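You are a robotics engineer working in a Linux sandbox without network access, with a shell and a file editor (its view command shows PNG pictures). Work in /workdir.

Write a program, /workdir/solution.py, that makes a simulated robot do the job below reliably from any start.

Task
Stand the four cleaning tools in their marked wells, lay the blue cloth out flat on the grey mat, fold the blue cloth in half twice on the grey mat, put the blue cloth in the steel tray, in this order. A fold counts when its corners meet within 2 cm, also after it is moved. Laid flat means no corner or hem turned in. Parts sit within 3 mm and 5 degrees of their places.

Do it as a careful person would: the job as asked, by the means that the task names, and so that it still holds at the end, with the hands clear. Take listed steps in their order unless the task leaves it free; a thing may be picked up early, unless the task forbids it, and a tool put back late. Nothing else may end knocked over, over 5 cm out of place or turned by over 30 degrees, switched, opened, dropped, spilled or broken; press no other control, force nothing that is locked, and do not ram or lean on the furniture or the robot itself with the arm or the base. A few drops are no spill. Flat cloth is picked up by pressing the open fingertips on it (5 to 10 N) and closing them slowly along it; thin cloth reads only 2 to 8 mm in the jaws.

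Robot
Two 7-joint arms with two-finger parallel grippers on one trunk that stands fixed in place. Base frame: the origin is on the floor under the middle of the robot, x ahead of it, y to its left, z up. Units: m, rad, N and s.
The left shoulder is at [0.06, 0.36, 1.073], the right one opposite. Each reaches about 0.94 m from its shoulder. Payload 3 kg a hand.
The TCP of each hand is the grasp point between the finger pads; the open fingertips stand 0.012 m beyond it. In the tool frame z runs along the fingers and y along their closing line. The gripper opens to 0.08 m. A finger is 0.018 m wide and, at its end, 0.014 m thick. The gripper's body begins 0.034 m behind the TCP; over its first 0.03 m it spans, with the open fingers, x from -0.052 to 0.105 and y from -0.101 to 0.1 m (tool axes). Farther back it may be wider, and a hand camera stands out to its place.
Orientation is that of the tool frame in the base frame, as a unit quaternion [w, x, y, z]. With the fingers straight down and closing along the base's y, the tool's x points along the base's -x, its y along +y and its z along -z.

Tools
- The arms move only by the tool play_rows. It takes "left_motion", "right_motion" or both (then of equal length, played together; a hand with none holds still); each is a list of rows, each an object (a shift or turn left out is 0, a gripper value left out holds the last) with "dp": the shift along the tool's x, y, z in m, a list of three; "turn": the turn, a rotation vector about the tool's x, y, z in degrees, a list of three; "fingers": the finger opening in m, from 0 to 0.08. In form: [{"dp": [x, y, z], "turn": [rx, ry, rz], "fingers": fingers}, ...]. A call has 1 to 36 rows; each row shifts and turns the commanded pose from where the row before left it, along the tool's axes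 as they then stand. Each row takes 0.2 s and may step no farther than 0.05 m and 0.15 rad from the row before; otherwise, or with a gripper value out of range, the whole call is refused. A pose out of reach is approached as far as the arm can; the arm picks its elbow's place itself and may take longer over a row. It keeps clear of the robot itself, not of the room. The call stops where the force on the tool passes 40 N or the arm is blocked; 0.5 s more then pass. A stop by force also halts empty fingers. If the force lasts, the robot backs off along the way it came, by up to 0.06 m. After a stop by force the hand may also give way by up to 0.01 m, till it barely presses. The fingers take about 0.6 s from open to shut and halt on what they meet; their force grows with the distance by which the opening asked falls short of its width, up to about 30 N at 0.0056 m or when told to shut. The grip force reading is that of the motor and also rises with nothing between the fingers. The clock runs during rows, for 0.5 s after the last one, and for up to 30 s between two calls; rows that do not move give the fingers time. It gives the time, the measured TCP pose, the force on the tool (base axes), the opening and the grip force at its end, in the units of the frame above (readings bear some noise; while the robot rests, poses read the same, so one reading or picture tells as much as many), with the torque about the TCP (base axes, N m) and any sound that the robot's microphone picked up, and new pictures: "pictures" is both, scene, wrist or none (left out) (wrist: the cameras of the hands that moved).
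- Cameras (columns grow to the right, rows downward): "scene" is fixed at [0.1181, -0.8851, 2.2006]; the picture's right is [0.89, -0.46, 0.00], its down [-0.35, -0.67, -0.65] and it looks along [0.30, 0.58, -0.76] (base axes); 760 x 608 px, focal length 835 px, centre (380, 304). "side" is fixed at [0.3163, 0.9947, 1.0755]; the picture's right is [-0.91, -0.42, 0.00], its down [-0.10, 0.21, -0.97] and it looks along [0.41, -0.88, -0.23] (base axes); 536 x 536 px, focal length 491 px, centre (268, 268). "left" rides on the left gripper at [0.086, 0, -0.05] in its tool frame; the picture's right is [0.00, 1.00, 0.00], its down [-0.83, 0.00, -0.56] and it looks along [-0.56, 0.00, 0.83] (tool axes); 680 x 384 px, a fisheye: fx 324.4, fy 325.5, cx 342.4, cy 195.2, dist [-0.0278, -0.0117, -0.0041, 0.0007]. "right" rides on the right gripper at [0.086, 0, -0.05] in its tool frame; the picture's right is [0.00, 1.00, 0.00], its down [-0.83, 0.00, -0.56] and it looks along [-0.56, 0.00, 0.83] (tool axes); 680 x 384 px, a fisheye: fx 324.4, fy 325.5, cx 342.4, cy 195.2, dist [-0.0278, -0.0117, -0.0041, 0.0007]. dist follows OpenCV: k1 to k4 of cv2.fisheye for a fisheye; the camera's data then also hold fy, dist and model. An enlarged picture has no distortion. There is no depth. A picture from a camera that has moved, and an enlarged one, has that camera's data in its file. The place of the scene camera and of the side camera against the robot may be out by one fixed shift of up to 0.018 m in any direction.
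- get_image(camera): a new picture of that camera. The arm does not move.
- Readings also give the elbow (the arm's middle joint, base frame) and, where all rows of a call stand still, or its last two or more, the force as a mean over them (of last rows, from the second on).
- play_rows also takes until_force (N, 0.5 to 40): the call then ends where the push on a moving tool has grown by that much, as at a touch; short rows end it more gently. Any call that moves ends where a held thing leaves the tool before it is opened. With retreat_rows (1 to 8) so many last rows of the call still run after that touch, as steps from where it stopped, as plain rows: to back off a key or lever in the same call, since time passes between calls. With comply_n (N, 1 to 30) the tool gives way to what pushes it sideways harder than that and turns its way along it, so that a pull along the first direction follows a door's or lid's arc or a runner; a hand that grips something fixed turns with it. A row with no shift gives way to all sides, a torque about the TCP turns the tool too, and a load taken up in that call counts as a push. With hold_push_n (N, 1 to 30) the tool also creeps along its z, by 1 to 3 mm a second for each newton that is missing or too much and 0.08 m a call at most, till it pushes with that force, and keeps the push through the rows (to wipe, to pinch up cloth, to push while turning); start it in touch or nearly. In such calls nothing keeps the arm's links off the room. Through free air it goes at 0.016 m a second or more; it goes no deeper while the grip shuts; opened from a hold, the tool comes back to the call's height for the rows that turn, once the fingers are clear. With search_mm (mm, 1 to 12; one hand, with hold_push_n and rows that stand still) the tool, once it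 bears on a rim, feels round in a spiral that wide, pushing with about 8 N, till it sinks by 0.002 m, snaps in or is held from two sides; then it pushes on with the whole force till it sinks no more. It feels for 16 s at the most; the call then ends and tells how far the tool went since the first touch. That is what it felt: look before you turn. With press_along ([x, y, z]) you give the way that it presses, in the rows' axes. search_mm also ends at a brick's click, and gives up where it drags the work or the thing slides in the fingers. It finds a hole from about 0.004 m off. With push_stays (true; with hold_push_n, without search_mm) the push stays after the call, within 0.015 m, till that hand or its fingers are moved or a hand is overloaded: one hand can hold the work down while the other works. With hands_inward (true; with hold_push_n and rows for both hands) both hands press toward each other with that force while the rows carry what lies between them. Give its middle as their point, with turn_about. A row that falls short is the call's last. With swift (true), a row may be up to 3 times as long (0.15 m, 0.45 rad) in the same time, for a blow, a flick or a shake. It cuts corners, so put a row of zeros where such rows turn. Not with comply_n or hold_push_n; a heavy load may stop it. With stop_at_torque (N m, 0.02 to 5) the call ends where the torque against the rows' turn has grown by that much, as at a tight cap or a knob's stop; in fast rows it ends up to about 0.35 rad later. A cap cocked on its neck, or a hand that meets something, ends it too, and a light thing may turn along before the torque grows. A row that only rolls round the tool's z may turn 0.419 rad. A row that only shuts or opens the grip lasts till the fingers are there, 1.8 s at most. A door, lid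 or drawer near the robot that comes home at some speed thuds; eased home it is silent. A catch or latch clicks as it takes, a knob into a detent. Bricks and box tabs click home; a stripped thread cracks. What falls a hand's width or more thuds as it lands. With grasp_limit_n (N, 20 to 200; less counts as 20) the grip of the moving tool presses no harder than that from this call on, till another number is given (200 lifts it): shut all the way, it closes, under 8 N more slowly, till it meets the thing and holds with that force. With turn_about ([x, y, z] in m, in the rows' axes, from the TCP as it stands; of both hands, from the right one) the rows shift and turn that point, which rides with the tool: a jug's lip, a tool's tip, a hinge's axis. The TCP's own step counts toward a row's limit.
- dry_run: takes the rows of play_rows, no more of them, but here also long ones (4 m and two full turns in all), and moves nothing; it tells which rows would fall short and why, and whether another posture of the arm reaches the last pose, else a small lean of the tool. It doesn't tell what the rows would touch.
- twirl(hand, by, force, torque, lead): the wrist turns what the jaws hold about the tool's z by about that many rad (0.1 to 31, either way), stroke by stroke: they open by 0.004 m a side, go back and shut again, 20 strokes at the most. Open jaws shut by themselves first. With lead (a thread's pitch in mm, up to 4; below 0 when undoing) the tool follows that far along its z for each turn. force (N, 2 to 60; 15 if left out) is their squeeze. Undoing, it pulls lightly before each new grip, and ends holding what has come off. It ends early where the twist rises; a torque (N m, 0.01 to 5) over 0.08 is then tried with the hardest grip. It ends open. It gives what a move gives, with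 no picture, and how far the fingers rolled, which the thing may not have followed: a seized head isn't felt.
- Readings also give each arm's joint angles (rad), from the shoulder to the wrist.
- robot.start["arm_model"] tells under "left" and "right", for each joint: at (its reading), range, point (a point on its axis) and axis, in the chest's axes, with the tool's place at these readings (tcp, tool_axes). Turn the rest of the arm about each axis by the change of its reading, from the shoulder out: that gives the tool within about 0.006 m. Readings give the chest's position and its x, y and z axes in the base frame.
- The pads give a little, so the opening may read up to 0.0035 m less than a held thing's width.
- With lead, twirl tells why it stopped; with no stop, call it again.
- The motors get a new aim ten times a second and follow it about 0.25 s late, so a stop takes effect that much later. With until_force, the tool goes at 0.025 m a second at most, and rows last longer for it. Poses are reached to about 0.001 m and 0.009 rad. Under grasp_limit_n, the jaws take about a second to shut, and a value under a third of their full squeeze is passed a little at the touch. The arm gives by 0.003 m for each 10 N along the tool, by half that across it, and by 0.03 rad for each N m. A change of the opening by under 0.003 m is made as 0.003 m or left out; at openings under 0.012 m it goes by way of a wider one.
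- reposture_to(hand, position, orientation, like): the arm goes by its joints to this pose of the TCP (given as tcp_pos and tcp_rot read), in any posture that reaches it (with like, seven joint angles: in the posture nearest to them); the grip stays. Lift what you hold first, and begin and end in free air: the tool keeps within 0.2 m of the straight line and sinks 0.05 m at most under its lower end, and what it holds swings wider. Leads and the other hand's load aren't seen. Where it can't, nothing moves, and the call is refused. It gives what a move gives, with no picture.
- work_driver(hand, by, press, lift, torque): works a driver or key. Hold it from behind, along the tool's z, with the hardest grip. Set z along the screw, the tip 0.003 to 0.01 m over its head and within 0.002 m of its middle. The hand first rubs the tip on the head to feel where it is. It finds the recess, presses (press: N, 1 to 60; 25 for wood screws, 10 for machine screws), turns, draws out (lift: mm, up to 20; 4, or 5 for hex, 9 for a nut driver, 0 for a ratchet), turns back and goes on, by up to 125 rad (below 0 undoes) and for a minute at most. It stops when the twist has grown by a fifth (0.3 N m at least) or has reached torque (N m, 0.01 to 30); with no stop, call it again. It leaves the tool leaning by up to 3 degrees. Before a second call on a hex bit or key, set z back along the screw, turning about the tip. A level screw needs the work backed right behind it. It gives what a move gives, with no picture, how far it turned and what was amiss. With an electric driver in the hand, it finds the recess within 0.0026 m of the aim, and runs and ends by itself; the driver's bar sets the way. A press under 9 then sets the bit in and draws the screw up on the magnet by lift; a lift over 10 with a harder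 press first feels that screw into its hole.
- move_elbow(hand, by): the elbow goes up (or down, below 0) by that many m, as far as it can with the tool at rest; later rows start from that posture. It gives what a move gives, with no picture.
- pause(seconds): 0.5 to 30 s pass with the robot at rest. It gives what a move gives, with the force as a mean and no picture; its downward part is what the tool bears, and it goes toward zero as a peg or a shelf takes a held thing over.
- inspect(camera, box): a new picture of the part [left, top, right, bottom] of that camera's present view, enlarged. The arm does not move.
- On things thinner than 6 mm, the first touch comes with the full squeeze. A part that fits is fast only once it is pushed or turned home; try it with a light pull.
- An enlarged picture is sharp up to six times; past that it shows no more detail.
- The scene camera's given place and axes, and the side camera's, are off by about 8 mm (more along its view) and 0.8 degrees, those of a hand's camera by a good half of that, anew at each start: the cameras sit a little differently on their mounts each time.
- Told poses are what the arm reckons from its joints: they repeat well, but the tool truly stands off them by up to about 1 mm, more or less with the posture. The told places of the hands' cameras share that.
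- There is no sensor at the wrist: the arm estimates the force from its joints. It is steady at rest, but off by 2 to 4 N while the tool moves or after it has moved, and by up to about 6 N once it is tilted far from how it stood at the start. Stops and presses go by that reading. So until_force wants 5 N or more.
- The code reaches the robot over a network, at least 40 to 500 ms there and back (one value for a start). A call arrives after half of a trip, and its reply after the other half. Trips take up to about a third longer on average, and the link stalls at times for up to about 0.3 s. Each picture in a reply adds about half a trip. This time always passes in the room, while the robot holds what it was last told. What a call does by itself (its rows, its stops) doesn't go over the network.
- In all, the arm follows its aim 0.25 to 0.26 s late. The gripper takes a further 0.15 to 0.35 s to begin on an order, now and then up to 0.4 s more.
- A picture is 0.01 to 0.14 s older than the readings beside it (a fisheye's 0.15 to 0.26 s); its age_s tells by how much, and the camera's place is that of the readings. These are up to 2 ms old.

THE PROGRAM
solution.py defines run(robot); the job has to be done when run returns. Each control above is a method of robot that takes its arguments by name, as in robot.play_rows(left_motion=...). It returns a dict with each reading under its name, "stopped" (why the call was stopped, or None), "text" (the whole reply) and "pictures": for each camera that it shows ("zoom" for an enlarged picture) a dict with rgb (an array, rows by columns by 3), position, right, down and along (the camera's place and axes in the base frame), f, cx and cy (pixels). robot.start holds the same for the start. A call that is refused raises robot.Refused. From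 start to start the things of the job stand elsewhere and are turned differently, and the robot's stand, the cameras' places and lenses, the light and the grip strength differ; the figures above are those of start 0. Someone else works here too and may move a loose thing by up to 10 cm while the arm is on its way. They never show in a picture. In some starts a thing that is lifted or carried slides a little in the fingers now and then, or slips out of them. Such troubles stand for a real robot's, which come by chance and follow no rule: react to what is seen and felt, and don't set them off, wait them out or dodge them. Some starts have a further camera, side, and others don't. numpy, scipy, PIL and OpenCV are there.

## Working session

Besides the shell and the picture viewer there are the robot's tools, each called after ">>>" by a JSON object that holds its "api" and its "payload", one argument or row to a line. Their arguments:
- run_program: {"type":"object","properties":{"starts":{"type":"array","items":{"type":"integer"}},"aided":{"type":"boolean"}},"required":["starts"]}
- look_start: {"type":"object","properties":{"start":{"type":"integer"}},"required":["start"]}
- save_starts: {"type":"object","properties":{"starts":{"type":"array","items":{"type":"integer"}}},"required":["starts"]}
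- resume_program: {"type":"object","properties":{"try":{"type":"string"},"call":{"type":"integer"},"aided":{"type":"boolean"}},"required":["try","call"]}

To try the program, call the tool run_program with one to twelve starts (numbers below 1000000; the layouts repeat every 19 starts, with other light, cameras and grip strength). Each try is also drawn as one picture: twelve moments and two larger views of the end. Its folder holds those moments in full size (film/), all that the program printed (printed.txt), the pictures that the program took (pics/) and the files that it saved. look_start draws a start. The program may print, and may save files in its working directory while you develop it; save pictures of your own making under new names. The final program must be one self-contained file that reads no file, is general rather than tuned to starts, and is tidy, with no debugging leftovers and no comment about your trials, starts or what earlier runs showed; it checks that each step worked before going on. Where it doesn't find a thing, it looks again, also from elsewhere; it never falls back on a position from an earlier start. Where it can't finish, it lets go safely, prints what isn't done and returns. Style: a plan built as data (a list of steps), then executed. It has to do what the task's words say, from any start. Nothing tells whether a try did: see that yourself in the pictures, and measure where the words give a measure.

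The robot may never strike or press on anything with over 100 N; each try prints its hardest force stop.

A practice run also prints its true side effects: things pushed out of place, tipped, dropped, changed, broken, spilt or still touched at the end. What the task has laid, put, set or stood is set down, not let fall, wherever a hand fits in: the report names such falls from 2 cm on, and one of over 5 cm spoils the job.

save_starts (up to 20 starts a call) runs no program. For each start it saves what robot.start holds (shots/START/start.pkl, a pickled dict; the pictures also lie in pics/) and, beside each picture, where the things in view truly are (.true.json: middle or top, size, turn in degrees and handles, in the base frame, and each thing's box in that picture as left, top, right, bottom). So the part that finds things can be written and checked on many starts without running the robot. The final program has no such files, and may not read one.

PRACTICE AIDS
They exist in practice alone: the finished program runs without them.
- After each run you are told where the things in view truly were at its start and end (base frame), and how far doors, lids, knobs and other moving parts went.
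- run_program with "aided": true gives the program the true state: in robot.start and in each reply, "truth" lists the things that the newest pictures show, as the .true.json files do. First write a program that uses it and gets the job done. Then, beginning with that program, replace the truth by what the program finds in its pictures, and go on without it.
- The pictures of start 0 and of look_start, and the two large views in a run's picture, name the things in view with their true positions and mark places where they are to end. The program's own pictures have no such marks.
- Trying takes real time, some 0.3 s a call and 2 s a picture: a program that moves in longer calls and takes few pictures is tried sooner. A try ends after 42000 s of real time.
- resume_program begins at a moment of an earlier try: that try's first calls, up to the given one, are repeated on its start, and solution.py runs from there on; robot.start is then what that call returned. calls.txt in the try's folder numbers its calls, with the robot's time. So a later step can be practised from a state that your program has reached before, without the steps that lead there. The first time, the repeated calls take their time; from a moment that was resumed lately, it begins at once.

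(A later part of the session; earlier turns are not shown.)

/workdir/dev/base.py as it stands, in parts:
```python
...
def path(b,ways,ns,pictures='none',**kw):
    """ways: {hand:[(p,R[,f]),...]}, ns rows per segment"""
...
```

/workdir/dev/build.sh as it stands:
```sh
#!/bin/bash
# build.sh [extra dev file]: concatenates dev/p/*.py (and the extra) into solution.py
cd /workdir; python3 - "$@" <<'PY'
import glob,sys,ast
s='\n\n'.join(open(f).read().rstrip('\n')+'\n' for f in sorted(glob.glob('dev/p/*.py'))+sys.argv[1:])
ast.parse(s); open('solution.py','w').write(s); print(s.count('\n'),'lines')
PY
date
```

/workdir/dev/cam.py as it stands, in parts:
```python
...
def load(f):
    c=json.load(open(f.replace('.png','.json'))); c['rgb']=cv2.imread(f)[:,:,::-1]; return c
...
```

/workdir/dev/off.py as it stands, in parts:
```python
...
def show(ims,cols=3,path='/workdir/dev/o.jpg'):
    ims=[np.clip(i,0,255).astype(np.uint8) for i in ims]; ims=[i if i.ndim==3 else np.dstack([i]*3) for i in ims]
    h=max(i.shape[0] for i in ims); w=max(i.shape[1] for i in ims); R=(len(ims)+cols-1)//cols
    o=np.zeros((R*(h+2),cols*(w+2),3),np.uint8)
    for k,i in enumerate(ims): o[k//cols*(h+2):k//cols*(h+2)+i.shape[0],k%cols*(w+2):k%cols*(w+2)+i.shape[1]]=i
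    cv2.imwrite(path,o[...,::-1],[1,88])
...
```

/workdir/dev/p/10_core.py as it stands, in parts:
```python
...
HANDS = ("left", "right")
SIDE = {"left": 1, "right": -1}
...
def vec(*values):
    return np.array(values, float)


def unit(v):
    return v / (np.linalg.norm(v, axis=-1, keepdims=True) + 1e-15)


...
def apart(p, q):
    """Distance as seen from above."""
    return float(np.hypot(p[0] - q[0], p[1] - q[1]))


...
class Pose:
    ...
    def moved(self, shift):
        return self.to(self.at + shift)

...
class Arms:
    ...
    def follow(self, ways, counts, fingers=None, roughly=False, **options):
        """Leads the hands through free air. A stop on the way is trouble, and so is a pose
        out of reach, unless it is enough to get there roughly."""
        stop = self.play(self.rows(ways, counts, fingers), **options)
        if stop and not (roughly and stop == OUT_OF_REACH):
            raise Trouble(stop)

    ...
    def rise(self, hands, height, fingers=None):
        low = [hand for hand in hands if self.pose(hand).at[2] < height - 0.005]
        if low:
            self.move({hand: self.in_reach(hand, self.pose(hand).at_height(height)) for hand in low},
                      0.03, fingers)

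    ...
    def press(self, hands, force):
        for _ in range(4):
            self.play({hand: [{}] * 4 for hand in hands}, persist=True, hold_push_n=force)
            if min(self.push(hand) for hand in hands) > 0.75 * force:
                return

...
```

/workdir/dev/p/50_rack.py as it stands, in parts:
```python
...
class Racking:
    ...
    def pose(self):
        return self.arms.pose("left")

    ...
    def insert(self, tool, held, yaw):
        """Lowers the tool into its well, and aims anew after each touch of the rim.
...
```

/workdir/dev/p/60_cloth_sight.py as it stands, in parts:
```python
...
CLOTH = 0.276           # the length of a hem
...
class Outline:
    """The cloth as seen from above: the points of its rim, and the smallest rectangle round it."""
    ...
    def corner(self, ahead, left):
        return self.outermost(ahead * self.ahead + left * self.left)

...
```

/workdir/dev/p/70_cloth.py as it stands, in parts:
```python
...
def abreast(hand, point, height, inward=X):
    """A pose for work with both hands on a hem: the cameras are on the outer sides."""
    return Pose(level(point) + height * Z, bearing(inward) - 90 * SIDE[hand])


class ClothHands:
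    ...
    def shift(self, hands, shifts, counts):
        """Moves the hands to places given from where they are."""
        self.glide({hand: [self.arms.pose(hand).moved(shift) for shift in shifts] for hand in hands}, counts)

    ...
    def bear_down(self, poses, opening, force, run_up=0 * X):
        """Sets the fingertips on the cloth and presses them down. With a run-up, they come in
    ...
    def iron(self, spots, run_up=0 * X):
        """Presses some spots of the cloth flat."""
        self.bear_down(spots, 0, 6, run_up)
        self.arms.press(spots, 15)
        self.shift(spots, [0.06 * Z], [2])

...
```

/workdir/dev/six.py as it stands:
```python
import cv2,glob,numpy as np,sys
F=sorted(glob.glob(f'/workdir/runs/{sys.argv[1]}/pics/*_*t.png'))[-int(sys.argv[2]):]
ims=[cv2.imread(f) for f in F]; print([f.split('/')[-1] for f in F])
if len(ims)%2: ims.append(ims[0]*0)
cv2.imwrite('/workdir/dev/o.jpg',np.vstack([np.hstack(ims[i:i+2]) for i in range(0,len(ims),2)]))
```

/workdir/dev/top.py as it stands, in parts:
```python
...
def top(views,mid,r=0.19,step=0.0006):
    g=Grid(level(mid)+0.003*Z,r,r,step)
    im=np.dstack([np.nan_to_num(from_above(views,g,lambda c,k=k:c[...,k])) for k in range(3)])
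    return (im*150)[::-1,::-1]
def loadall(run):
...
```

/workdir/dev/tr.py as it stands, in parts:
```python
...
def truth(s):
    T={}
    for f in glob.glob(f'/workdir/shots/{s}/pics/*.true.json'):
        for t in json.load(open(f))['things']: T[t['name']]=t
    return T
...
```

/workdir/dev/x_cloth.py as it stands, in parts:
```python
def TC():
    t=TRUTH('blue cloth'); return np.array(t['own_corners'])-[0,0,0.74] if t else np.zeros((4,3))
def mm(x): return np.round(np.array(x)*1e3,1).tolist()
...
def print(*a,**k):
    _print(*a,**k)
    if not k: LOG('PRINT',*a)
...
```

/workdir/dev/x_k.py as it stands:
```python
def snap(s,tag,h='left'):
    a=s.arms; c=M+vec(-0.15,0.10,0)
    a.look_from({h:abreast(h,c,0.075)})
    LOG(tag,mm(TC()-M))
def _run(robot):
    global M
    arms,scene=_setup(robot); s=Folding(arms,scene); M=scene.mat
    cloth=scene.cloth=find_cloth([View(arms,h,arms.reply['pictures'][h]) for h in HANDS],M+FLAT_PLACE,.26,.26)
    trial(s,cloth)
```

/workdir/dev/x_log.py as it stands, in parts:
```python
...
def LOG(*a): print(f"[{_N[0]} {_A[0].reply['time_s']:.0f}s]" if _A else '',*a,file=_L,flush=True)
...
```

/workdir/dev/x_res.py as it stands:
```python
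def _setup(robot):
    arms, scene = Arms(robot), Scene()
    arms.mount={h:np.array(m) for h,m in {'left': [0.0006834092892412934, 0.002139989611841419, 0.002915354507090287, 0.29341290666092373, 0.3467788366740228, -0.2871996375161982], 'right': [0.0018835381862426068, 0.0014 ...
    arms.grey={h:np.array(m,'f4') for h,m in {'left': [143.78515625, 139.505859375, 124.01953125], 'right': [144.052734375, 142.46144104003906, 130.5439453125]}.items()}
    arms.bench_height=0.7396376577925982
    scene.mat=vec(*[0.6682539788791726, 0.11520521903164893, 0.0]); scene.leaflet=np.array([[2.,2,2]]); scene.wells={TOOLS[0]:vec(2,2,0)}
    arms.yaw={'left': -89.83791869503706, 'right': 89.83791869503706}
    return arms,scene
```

```bash
cd /workdir; cat runs/056_start68/log.txt | cut -c1-220; python3 dev/six.py 056_start68 4
```

```text
[0 320s] find_cloth (V0, V0) O(mid [0.6508 0.0954] turn 1.4 size [279.8, 276.5] area 0.960 whole True) | true corners to rim [-1.6, -1.5, -1.4, -0.3] sides [267.1, 273.0, 273.8, 260.2] diag [384.8, 374.4] z [3.0, 3.0, 3.
[2 323s] before [[-150.3, -162.2, 3.0], [116.7, -155.2, 3.0], [113.7, 117.8, 3.0], [-159.3, 97.8, 8.0]]
[12 338s] 0.024 [[-150.3, -162.2, 3.0], [116.7, -155.2, 3.0], [113.7, 117.8, 3.0], [-158.3, 97.8, 11.0]]
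[19 349s] 0.039 [[-150.3, -162.2, 3.0], [116.7, -155.2, 3.0], [113.7, 117.8, 3.0], [-158.3, 98.8, 11.0]]
[26 359s] 0.009 [[-150.3, -162.2, 3.0], [116.7, -155.2, 3.0], [113.7, 117.8, 3.0], [-159.3, 97.8, 10.0]]
[26 359s] PRINT END gap 384.8
['190_left.png', '201_left.png', '209_left.png', '216_left.png']
```

View /workdir/dev/o.jpg

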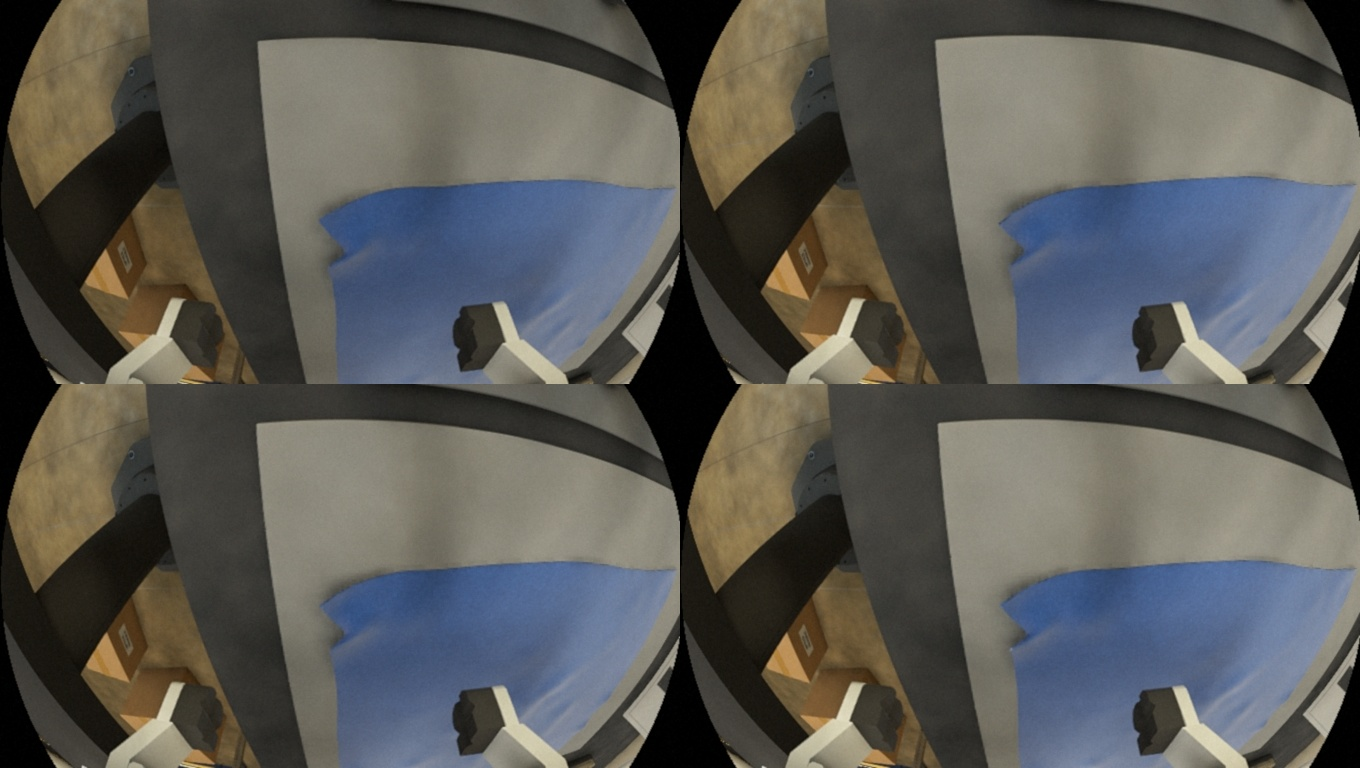

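```bash
cd /workdir; cat > /tmp/x_v.py <<'E'
def trial(s,cloth):
    a=s.arms; ends={h:cloth.corner(-1,SIDE[h]) for h in HANDS}; slack=CLOTH-apart(*ends.values()); LOG('slack',slack)
    spots={h:abreast(h,ends[h]+0.012*cloth.ahead-0.003*SIDE[h]*cloth.left,0) for h in HANDS}
    s.bear_down(spots,0,6)
    a.follow({h:[a.pose(h).moved(SIDE[h]*(slack/2+0.002)*cloth.left)] for h in HANDS},[8],hold_push_n=6,pictures='wrist'); LOG('drawn',mm(TC()-M))
    a.press(HANDS,15)
    s.shift(HANDS,[0.06*Z],[2]); a.rise(['right'],0.2); snap(s,'stretched')
    c=cloth.corner(-1,1)+slack/2*Y
    for d in (0.024,0.009):
        s.iron({'left':abreast('left',c+0.014*cloth.ahead-d*cloth.left,0)}); snap(s,d)
E
dev/build.sh dev/x_log.py dev/x_cloth.py dev/x_res.py dev/x_k.py /tmp/x_v.py
```

```text
1783 lines
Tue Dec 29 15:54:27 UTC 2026
```

>>> {"api": "resume_program", "payload": {
  "try": "053_start68",
  "call": 154,
  "aided": true
}}

```text
start 68: the program ran to its end; ended at 358 s after 24 calls; force stops 0; side effects: none; picture: runs/057_start68/film.png
truly, at the start (base frame, m): dust blower middle [0.499, 0.408, 0.797], turned 115.0 degrees; dropper bottle middle [0.567, 0.418, 0.785], turned 75.0 degrees; swab tube middle [0.844, 0.401, 0.789], turned -60.0 degrees; lens brush middle [0.719, 0.486, 0.791], turned -106.0 degrees; blue cloth middle [0.551, -0.213, 0.746], its own corners [[0.476, -0.318, 0.741], [0.627, -0.367, 0.741], [0.552, -0.127, 0.746], [0.489, -0.054, 0.743]], 51% lying open; grey mat top [0.668, 0.115, 0.742], turned -90.0 degrees; steel tray top [0.813, -0.21, 0.744], turned -90.0 degrees; steel tray middle [0.813, -0.21, 0.752], turned -90.0 degrees; thumb nut middle [0.668, 0.648, 0.746], turned 90.0 degrees
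truly, at the end (base frame, m): dust blower middle [0.775, 0.345, 0.803], turned 108.0 degrees; dropper bottle middle [0.701, 0.345, 0.791], turned -120.0 degrees; swab tube middle [0.635, 0.345, 0.795], turned -60.0 degrees; lens brush middle [0.571, 0.345, 0.798], turned -104.0 degrees; blue cloth middle [0.651, 0.094, 0.743], its own corners [[0.516, -0.057, 0.743], [0.785, -0.04, 0.743], [0.781, 0.232, 0.743], [0.507, 0.221, 0.748]], 98% lying open; grey mat top [0.668, 0.115, 0.742], turned -90.0 degrees; steel tray top [0.813, -0.21, 0.744], turned -90.0 degrees; steel tray middle [0.813, -0.21, 0.752], turned -90.0 degrees
END gap 392.1
```

```bash
cd /workdir; cat runs/057_start68/log.txt | cut -c1-220; python3 dev/six.py 057_start68 4
```

```text
[0 320s] find_cloth (V0, V0) O(mid [0.651  0.0954] turn 1.4 size [280.1, 276.5] area 0.960 whole True) | true corners to rim [-2.2, -1.5, -1.4, -0.3] sides [267.1, 273.0, 273.8, 260.2] diag [384.8, 374.4] z [3.0, 3.0, 3.
[0 320s] slack 0.017854390787765795
[5 330s] drawn [[-151.3, -172.2, 2.0], [116.7, -155.2, 3.0], [113.7, 117.8, 3.0], [-159.3, 110.8, 2.0]]
[10 337s] stretched [[-152.3, -172.2, 3.0], [116.7, -155.2, 3.0], [112.7, 116.8, 3.0], [-161.3, 106.8, 8.0]]
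[17 348s] 0.024 [[-152.3, -172.2, 3.0], [116.7, -155.2, 3.0], [112.7, 116.8, 3.0], [-161.3, 106.8, 9.0]]
[24 358s] 0.009 [[-152.3, -172.2, 3.0], [116.7, -155.2, 3.0], [112.7, 116.8, 3.0], [-161.3, 105.8, 8.0]]
[24 358s] PRINT END gap 392.1
['194_right.png', '200_left.png', '207_left.png', '215_left.png']
```

View /workdir/dev/o.jpg

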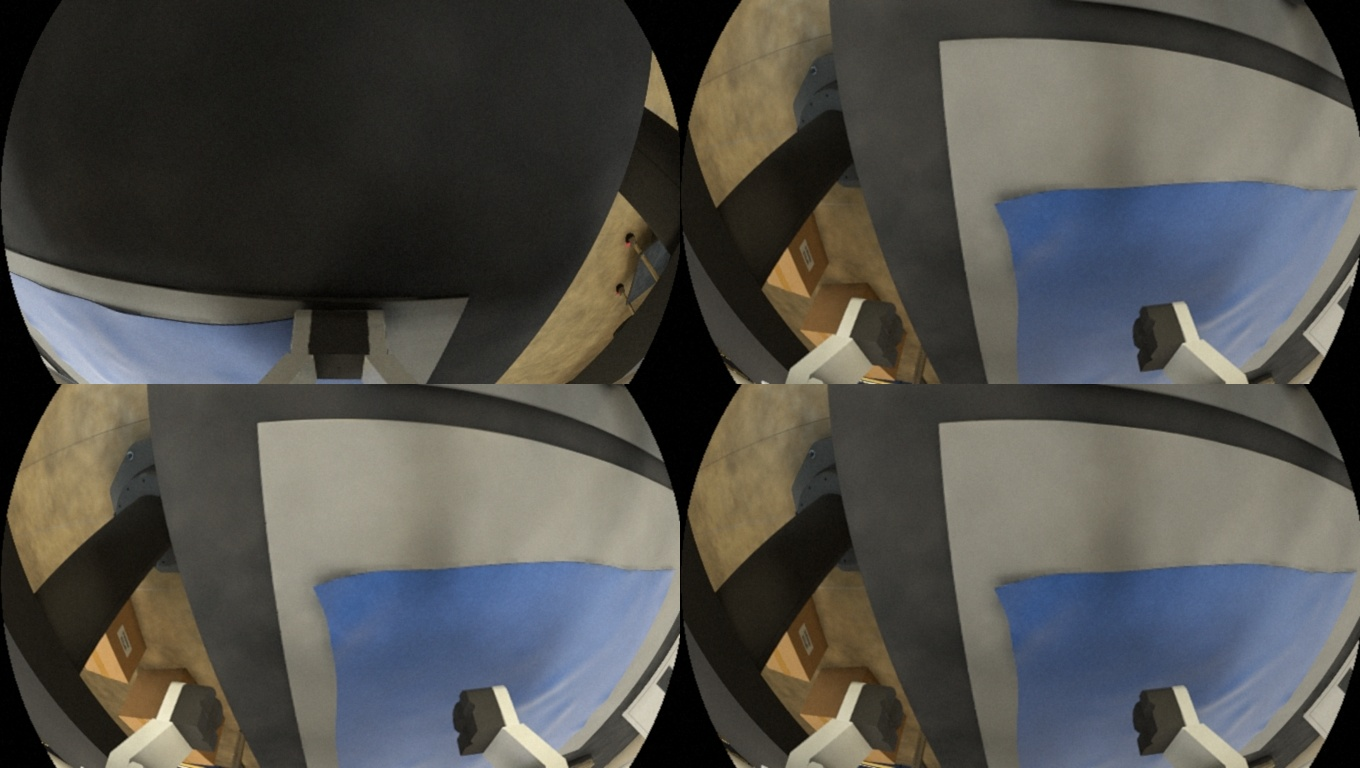

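```bash
cd /workdir/dev; cat > fl.py <<'E'
from off import *
import glob,sys,itertools
np.set_printoptions(precision=0,suppress=True,linewidth=220,floatmode='fixed')
rows=[]
for d in sorted(sum([glob.glob(f'/workdir/runs/{r}_start*') for r in sys.argv[1].split(',')],[])):
    try: S=pickle.load(open(d+'/notes.pkl','rb'))
    except Exception: continue
    F=[s for s in S if s[0]=='flat']; H=[s for s in S if s[0]=='half']; P=[s for s in S if s[0]=='packet']
    if not (F and H and P): continue
    f=[s for s in F if s[1]<H[0][1]][-1]; o=Outline(f[3].astype(float),True,[]); K=np.array([o.corner(*s) for s in((-1,-1),(1,-1),(1,1),(-1,1))])
    left=unit(K[2]-K[1]); ah=np.cross(left,Z); B=np.array([ah,left]).T
    h=H[0][2]; e=P[-1][2]; p=P[0][2]
    r=np.r_[apart(K[0],K[3]),apart(K[1],K[2]),(K[0]-K[1])@B,(K[3]-K[2])@B,(h[0]-h[1])[:2],(h[3]-h[2])[:2],(p[[0,2,3]]-p[1])[:,:2].ravel(),-(e[[0,2,3]]-e[1])[:,:2].ravel(),(e[3]-e[0])[2],max(np.linalg.norm(a-b) for a,b in itertools.combinations(e,2))]*1e3
    rows.append(r); print(f'{d.split("/")[-1]:14}',*[' '.join(f'{v:4.0f}' for v in r[a:b])+' |' for a,b in((0,2),(2,6),(6,10),(10,16),(16,22),(22,24))])
R=np.array([r for r in rows if r[-1]<20])
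for n,r in(('mean',R.mean(0)),('sd',R.std(0))): print(f'{n:14}',*[' '.join(f'{v:4.1f}' for v in r[a:b])+' |' for a,b in((0,2),(2,6),(6,10),(10,16),(16,22),(22,24))])
pickle.dump(np.array(rows),open('/tmp/rows.pkl','wb'))
E
echo "near far | C0-C1, C3-C2 seen | half C0-C1 C3-C2 | packet C0 C2 C3 | tray C0 C2 C3 | dz gap"; python3 fl.py 040,044,053
```

```text
near far | C0-C1, C3-C2 seen | half C0-C1 C3-C2 | packet C0 C2 C3 | tray C0 C2 C3 | dz gap
040_start38     265  271 | -265    2 -268   -4 |   -1    2   -5    1 |    1    1   -1   -2   -8    4 |    4   -1    2    3   -0   14 |    0   16 |
040_start39     267  273 | -265    1 -266   -5 |    0    1   -4   -1 |    1    1    5   -5   -1    4 |    3   -2    5   -2    6   11 |   -2   13 |
040_start40     268  273 | -264   -1 -270   -6 |    0    0   -5   -1 |    0    1    3   -8   -3    0 |    3   -1    3   -5    3    6 |    3   11 |
040_start41     267  272 | -264    2 -267   -3 |   -2   -1   -3    0 |   -1   -1    3   -2    0    5 |    2   -4    5    1    7   10 |    1   15 |
040_start42     265  273 | -264    2 -268   -6 |   -1    2   -4    0 |   -1    2    1   -3   -5    6 |    1    1    3    2   -0   16 |    2   16 |
040_start43     265  272 | -265    3 -268   -4 |    1    2   -5    0 |    1    2    2   -1    0    5 |    3   -1    4    2    5   12 |    3   13 |
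040_start44     265  273 | -264    0 -269   -7 |   -1    2   -4   -1 |   -1    2    2   -4   -3    4 |    2   -3    4   -4    3    9 |    3   13 |
040_start45     266  272 | -265    1 -268   -5 |   -1    2   -6   -1 |    0    2    3   -5   -4    3 |    2   -1    7    1    4   12 |    2   13 |
040_start47     267  274 | -264    1 -268   -5 |   -1    2   -6   -1 |    0    1    3  -12   -1   -5 |    3   -1    6   -9    3   -1 |    3   11 |
040_start48     266  273 | -265    2 -269   -6 |   -2    2   -5   -1 |    0    2    6   -7   -1    1 |   -0   -2    6   -6    4    6 |    3   12 |
040_start49     261  274 | -264    1 -270  -12 |   -1    2  -20  -14 |    1   -1   -3  -10  -13   11 |    5   -1   -2   -2  -10   18 |   13   27 |
044_start46     266  272 | -266    2 -267   -5 |    0    2   -4    0 |    1    1    3  -13    0   -5 |    4   -2    3  -11    6    1 |    2   12 |
044_start49     261  269 | -263   -2 -273  -11 |   -1    1   -6   -3 |    0    1    3  -14  -35   31 |    4   -3    5  -12   -5   -1 |    6   16 |
044_start50     265  272 | -263   -0 -268   -7 |   -1    3   -5    0 |    0    3    5   -7   -1    1 |    4   -1    7   -7    4    3 |    3   10 |
044_start51     268  275 | -263    1 -268   -5 |   -2    1   -4   -2 |   -1    1    5   -2   -1    7 |    2   -0    5   -2    5   13 |    3   15 |
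044_start52     267  271 | -263   -1 -267   -6 |    0    2   -6    0 |    0    2    2   -8   -3    0 |    1   -4    3   -6    2    7 |    3   13 |
044_start53     267  273 | -264    1 -267   -5 |    1    0   -6    1 |    1    0    0   -7   -5   -1 |    3   -1    3   -2    5    9 |    0   12 |
044_start54     268  273 | -262   -1 -267   -7 |    0   -1   -5   -1 |    1    0    6  -11    1   -3 |    6   -3    8  -11    5   -0 |    3   14 |
044_start55     268  272 | -265   -2 -268   -6 |    2   -1   -4    0 |    2    0    4   -4    0    4 |    1   -3    4   -4    4    8 |    3   12 |
044_start56     266  274 | -264    1 -266   -7 |    0    2   -5   -1 |    0    2    3   -4   -3    5 |    1   -3    3   -4   -0    9 |    3   13 |
044_start68     263  271 | -265   -3 -272  -12 |    0   -1   -5   -5 |    1   -3    0  -11   -2    5 |    5   -3    1   -6   -0   10 |    6   17 |
053_start125    269  270 | -266   -3 -269   -3 |    2   -3   -2    0 |    3   -2    7  -12    5   -6 |    4   -3    8   -8    7    1 |    3   11 |
053_start49     263  268 | -265   -6 -274  -11 |    0    0   -5   -3 |    0    0    5   -7    1    8 |    4   -3    6   -6    2   12 |   10   20 |
053_start57     268  272 | -263   -1 -268   -5 |  -26  -12   -7  -15 |  -26  -12  -13   -2   39  157 |   26   12   13    2  -39 -157 |   -3  181 |
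053_start58     265  271 | -264   -1 -266   -7 |   -1    1   -4   -2 |    0    1    2  -11   -4   -4 |    3   -2    2  -11    1   -0 |    3   11 |
053_start59     267  274 | -264    0 -267   -7 |   -1    2   -5    0 |    0    2    5   -4    0    5 |   -2   -2    4   -4    4   10 |    3   14 |
053_start60     267  272 | -265   -1 -268   -7 |    0    0   -5   -2 |    1    1    6   -8   -1    2 |    3   -3    6   -6    6    8 |    3   14 |
053_start61     266  273 | -264    3 -266   -4 |    0    2   -5    0 |    0    2    6   -6    0    2 |    2   -1    7   -3    5   10 |    3   13 |
053_start62     271  272 | -265   -1 -267   -2 |   -1   -2   -5    0 |    1    0    5   -6    1    3 |    3   -1    3   -6    3   10 |    3   16 |
053_start63     266  270 | -265    1 -266   -3 |   -1   -1   -5    2 |    1    0    1   -2   -3    3 |    4   -1    2   -0    1   10 |    3   12 |
053_start64     268  273 | -264   -0 -269   -6 |    2    0   -5    0 |    2    0    5  -13    0   -6 |    4   -4    8  -13    6   -3 |    2   15 |
053_start65     266  273 | -265   -1 -266   -7 |    1   -1   -5    0 |    1    0    0   -1   -4    5 |    2   -3    2    1    2   12 |    3   15 |
053_start68     258  269 | -264   -6 -273  -17 |    1   -2   -3  -12 |    3   -4   -1  -19   -2   12 |    4   -5   -1  -15   -2   11 |    7   27 |
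mean           266.4 272.4 | -264.2  0.3 -267.8 -5.8 | -0.3  0.7 -4.8 -0.6 |  0.5  0.8  3.3 -6.7 -2.8  2.6 |  2.7 -2.0  4.4 -4.6  3.3  7.3 |  2.6 13.5 |
sd              1.7  1.2 |  0.9  1.7  1.6  2.0 |  1.1  1.5  0.9  1.3 |  0.9  1.3  2.1  4.0  6.5  6.6 |  1.6  1.2  2.0  4.5  2.6  5.0 |  1.5  1.8 |
```

```bash
cd /workdir/dev; cat > /tmp/opt.py <<'E'
import pickle,numpy as np,itertools
R=pickle.load(open('/tmp/rows.pkl','rb')); R=R[R[:,-1]<100]
def gaps(s,m,c,e,cols):
    P=np.zeros((len(R),4,3)); P[:,[0,2,3],:2]=R[:,cols:cols+6].reshape(-1,3,2)
    P[:,0,2]=-1;P[:,2,2]=1;P[:,3,2]=R[:,22]-1
    P[:,0,:2]+=(m+s,s); P[:,3,:2]+=(m-s,-s); P[:,2:,:2]+=(e,c)
    return np.max([np.linalg.norm(P[:,a]-P[:,b],axis=1) for a,b in itertools.combinations(range(4),2)],0)
res=[]
for s,m,c,e in itertools.product(range(0,7),range(-4,5),range(-4,6),range(-4,5)):
    g=gaps(s,m,c,e,16); res.append((np.mean(g**4)**.25,s,m,c,e))
res.sort()
for r in res[:5]+[next(r for r in res if r[1]==k) for k in (0,2,3)]+[(0,0,0,0,0),(0,3,0,0,0),(0,4,0,0,0)]:
    g=np.sort(gaps(*r[1:],16)); print(r,g.mean().round(1),g[-7:].round(1))
E
python3 /tmp/opt.py
```

```text
(np.float64(14.625585917044567), 4, 1, 1, 4) 12.6 [13.9 15.3 15.7 17.  17.6 22.9 26. ]
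(np.float64(14.627301179367077), 4, 2, 1, 3) 12.5 [13.1 14.9 16.  16.3 17.2 22.8 26.7]
(np.float64(14.627857823315095), 4, 1, 1, 3) 12.4 [13.3 14.9 16.  16.3 17.6 22.9 26.7]
(np.float64(14.632849800817324), 4, 2, 1, 4) 12.7 [13.9 15.2 15.7 17.  17.2 22.8 26. ]
(np.float64(14.638830449387095), 4, 2, 0, 3) 12.5 [13.7 15.6 16.4 17.1 17.2 22.8 26.3]
(np.float64(16.03544456150554), 0, 1, -2, 0) 14.4 [15.3 16.1 16.5 17.  19.9 26.1 26.5]
(np.float64(15.010274161561714), 2, 2, -1, 1) 13.0 [14.4 14.6 15.  16.7 18.3 24.5 26.2]
(np.float64(14.71575591106503), 3, 2, 0, 3) 12.8 [13.7 14.5 15.6 17.1 17.7 23.6 25.7]
(0, 0, 0, 0, 0) 14.5 [15.5 16.  16.  16.5 20.1 26.5 27.5]
(0, 3, 0, 0, 0) 12.7 [13.6 14.4 15.3 16.6 18.4 23.9 27.9]
(0, 4, 0, 0, 0) 12.6 [14.1 15.2 15.3 18.  19.  23.1 28.6]
```

```bash
cd /workdir/dev; cat > /tmp/v2.py <<'E'
import sys,re; sys.path.insert(0,'/workdir/dev')
from top import *
ims=[]
for run in sys.argv[1:]:
    L=open(f'/workdir/runs/{run}/log.txt').read().split('\n')
    k=[i for i,l in enumerate(L) if 'pinched' in l][0]; l=[l for l in L[:k] if 'find_cloth' in l][-1]; n=int(l[1:].split()[0]); print(run,l[l.find('sides'):])
    V=loadall(run)[n]; C=np.array(V[0].truth['blue cloth']['own_corners'])
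    im=np.ascontiguousarray(np.clip(top(V,C[3]+vec(0.04,-0.04,0),0.08,0.00045),0,255).astype(np.uint8)); cv2.putText(im,f'{run} {n}',(5,15),0,0.5,(255,255,0)); ims.append(im)
show(ims,4)
E
python3 /tmp/v2.py 053_start49 053_start68 053_start125 044_start49 053_start57 053_start58 053_start59 053_start60 053_start61 053_start62 053_start64 053_start65
```

```text
053_start49 sides [162.6, 249.6, 164.1, 266.4] diag [257.7, 346.3] z [1.0, 1.0, 1.0, 1.0]
053_start68 sides [161.6, 248.6, 161.0, 267.2] diag [256.3, 345.2] z [1.0, 1.0, 1.0, 1.0]
053_start125 sides [165.5, 248.9, 163.5, 266.4] diag [256.3, 347.8] z [1.0, 1.0, 1.0, 1.0]
044_start49 sides [167.3, 250.0, 162.9, 266.3] diag [258.5, 347.5] z [1.0, 1.0, 1.0, 1.0]
053_start57 sides [161.0, 248.1, 154.4, 260.3] diag [246.0, 343.8] z [1.0, 1.0, 1.0, 1.0]
053_start58 sides [162.3, 242.7, 148.5, 262.0] diag [236.9, 344.8] z [1.0, 1.0, 2.0, 1.0]
053_start59 sides [157.0, 245.3, 148.7, 261.6] diag [239.1, 343.0] z [1.0, 1.0, 1.0, 1.0]
053_start60 sides [157.9, 239.9, 150.4, 261.2] diag [235.5, 342.2] z [1.0, 1.0, 1.0, 1.0]
053_start61 sides [157.3, 241.3, 149.1, 261.2] diag [235.4, 342.5] z [1.0, 1.0, 1.0, 1.0]
053_start62 sides [157.1, 244.4, 155.2, 270.5] diag [247.6, 345.7] z [1.0, 1.0, 1.0, 1.0]
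053_start64 sides [156.6, 245.0, 148.1, 262.2] diag [239.4, 342.6] z [1.0, 1.0, 1.0, 1.0]
053_start65 sides [162.4, 241.4, 151.3, 261.8] diag [238.5, 344.1] z [1.0, 1.0, 2.0, 1.0]
```

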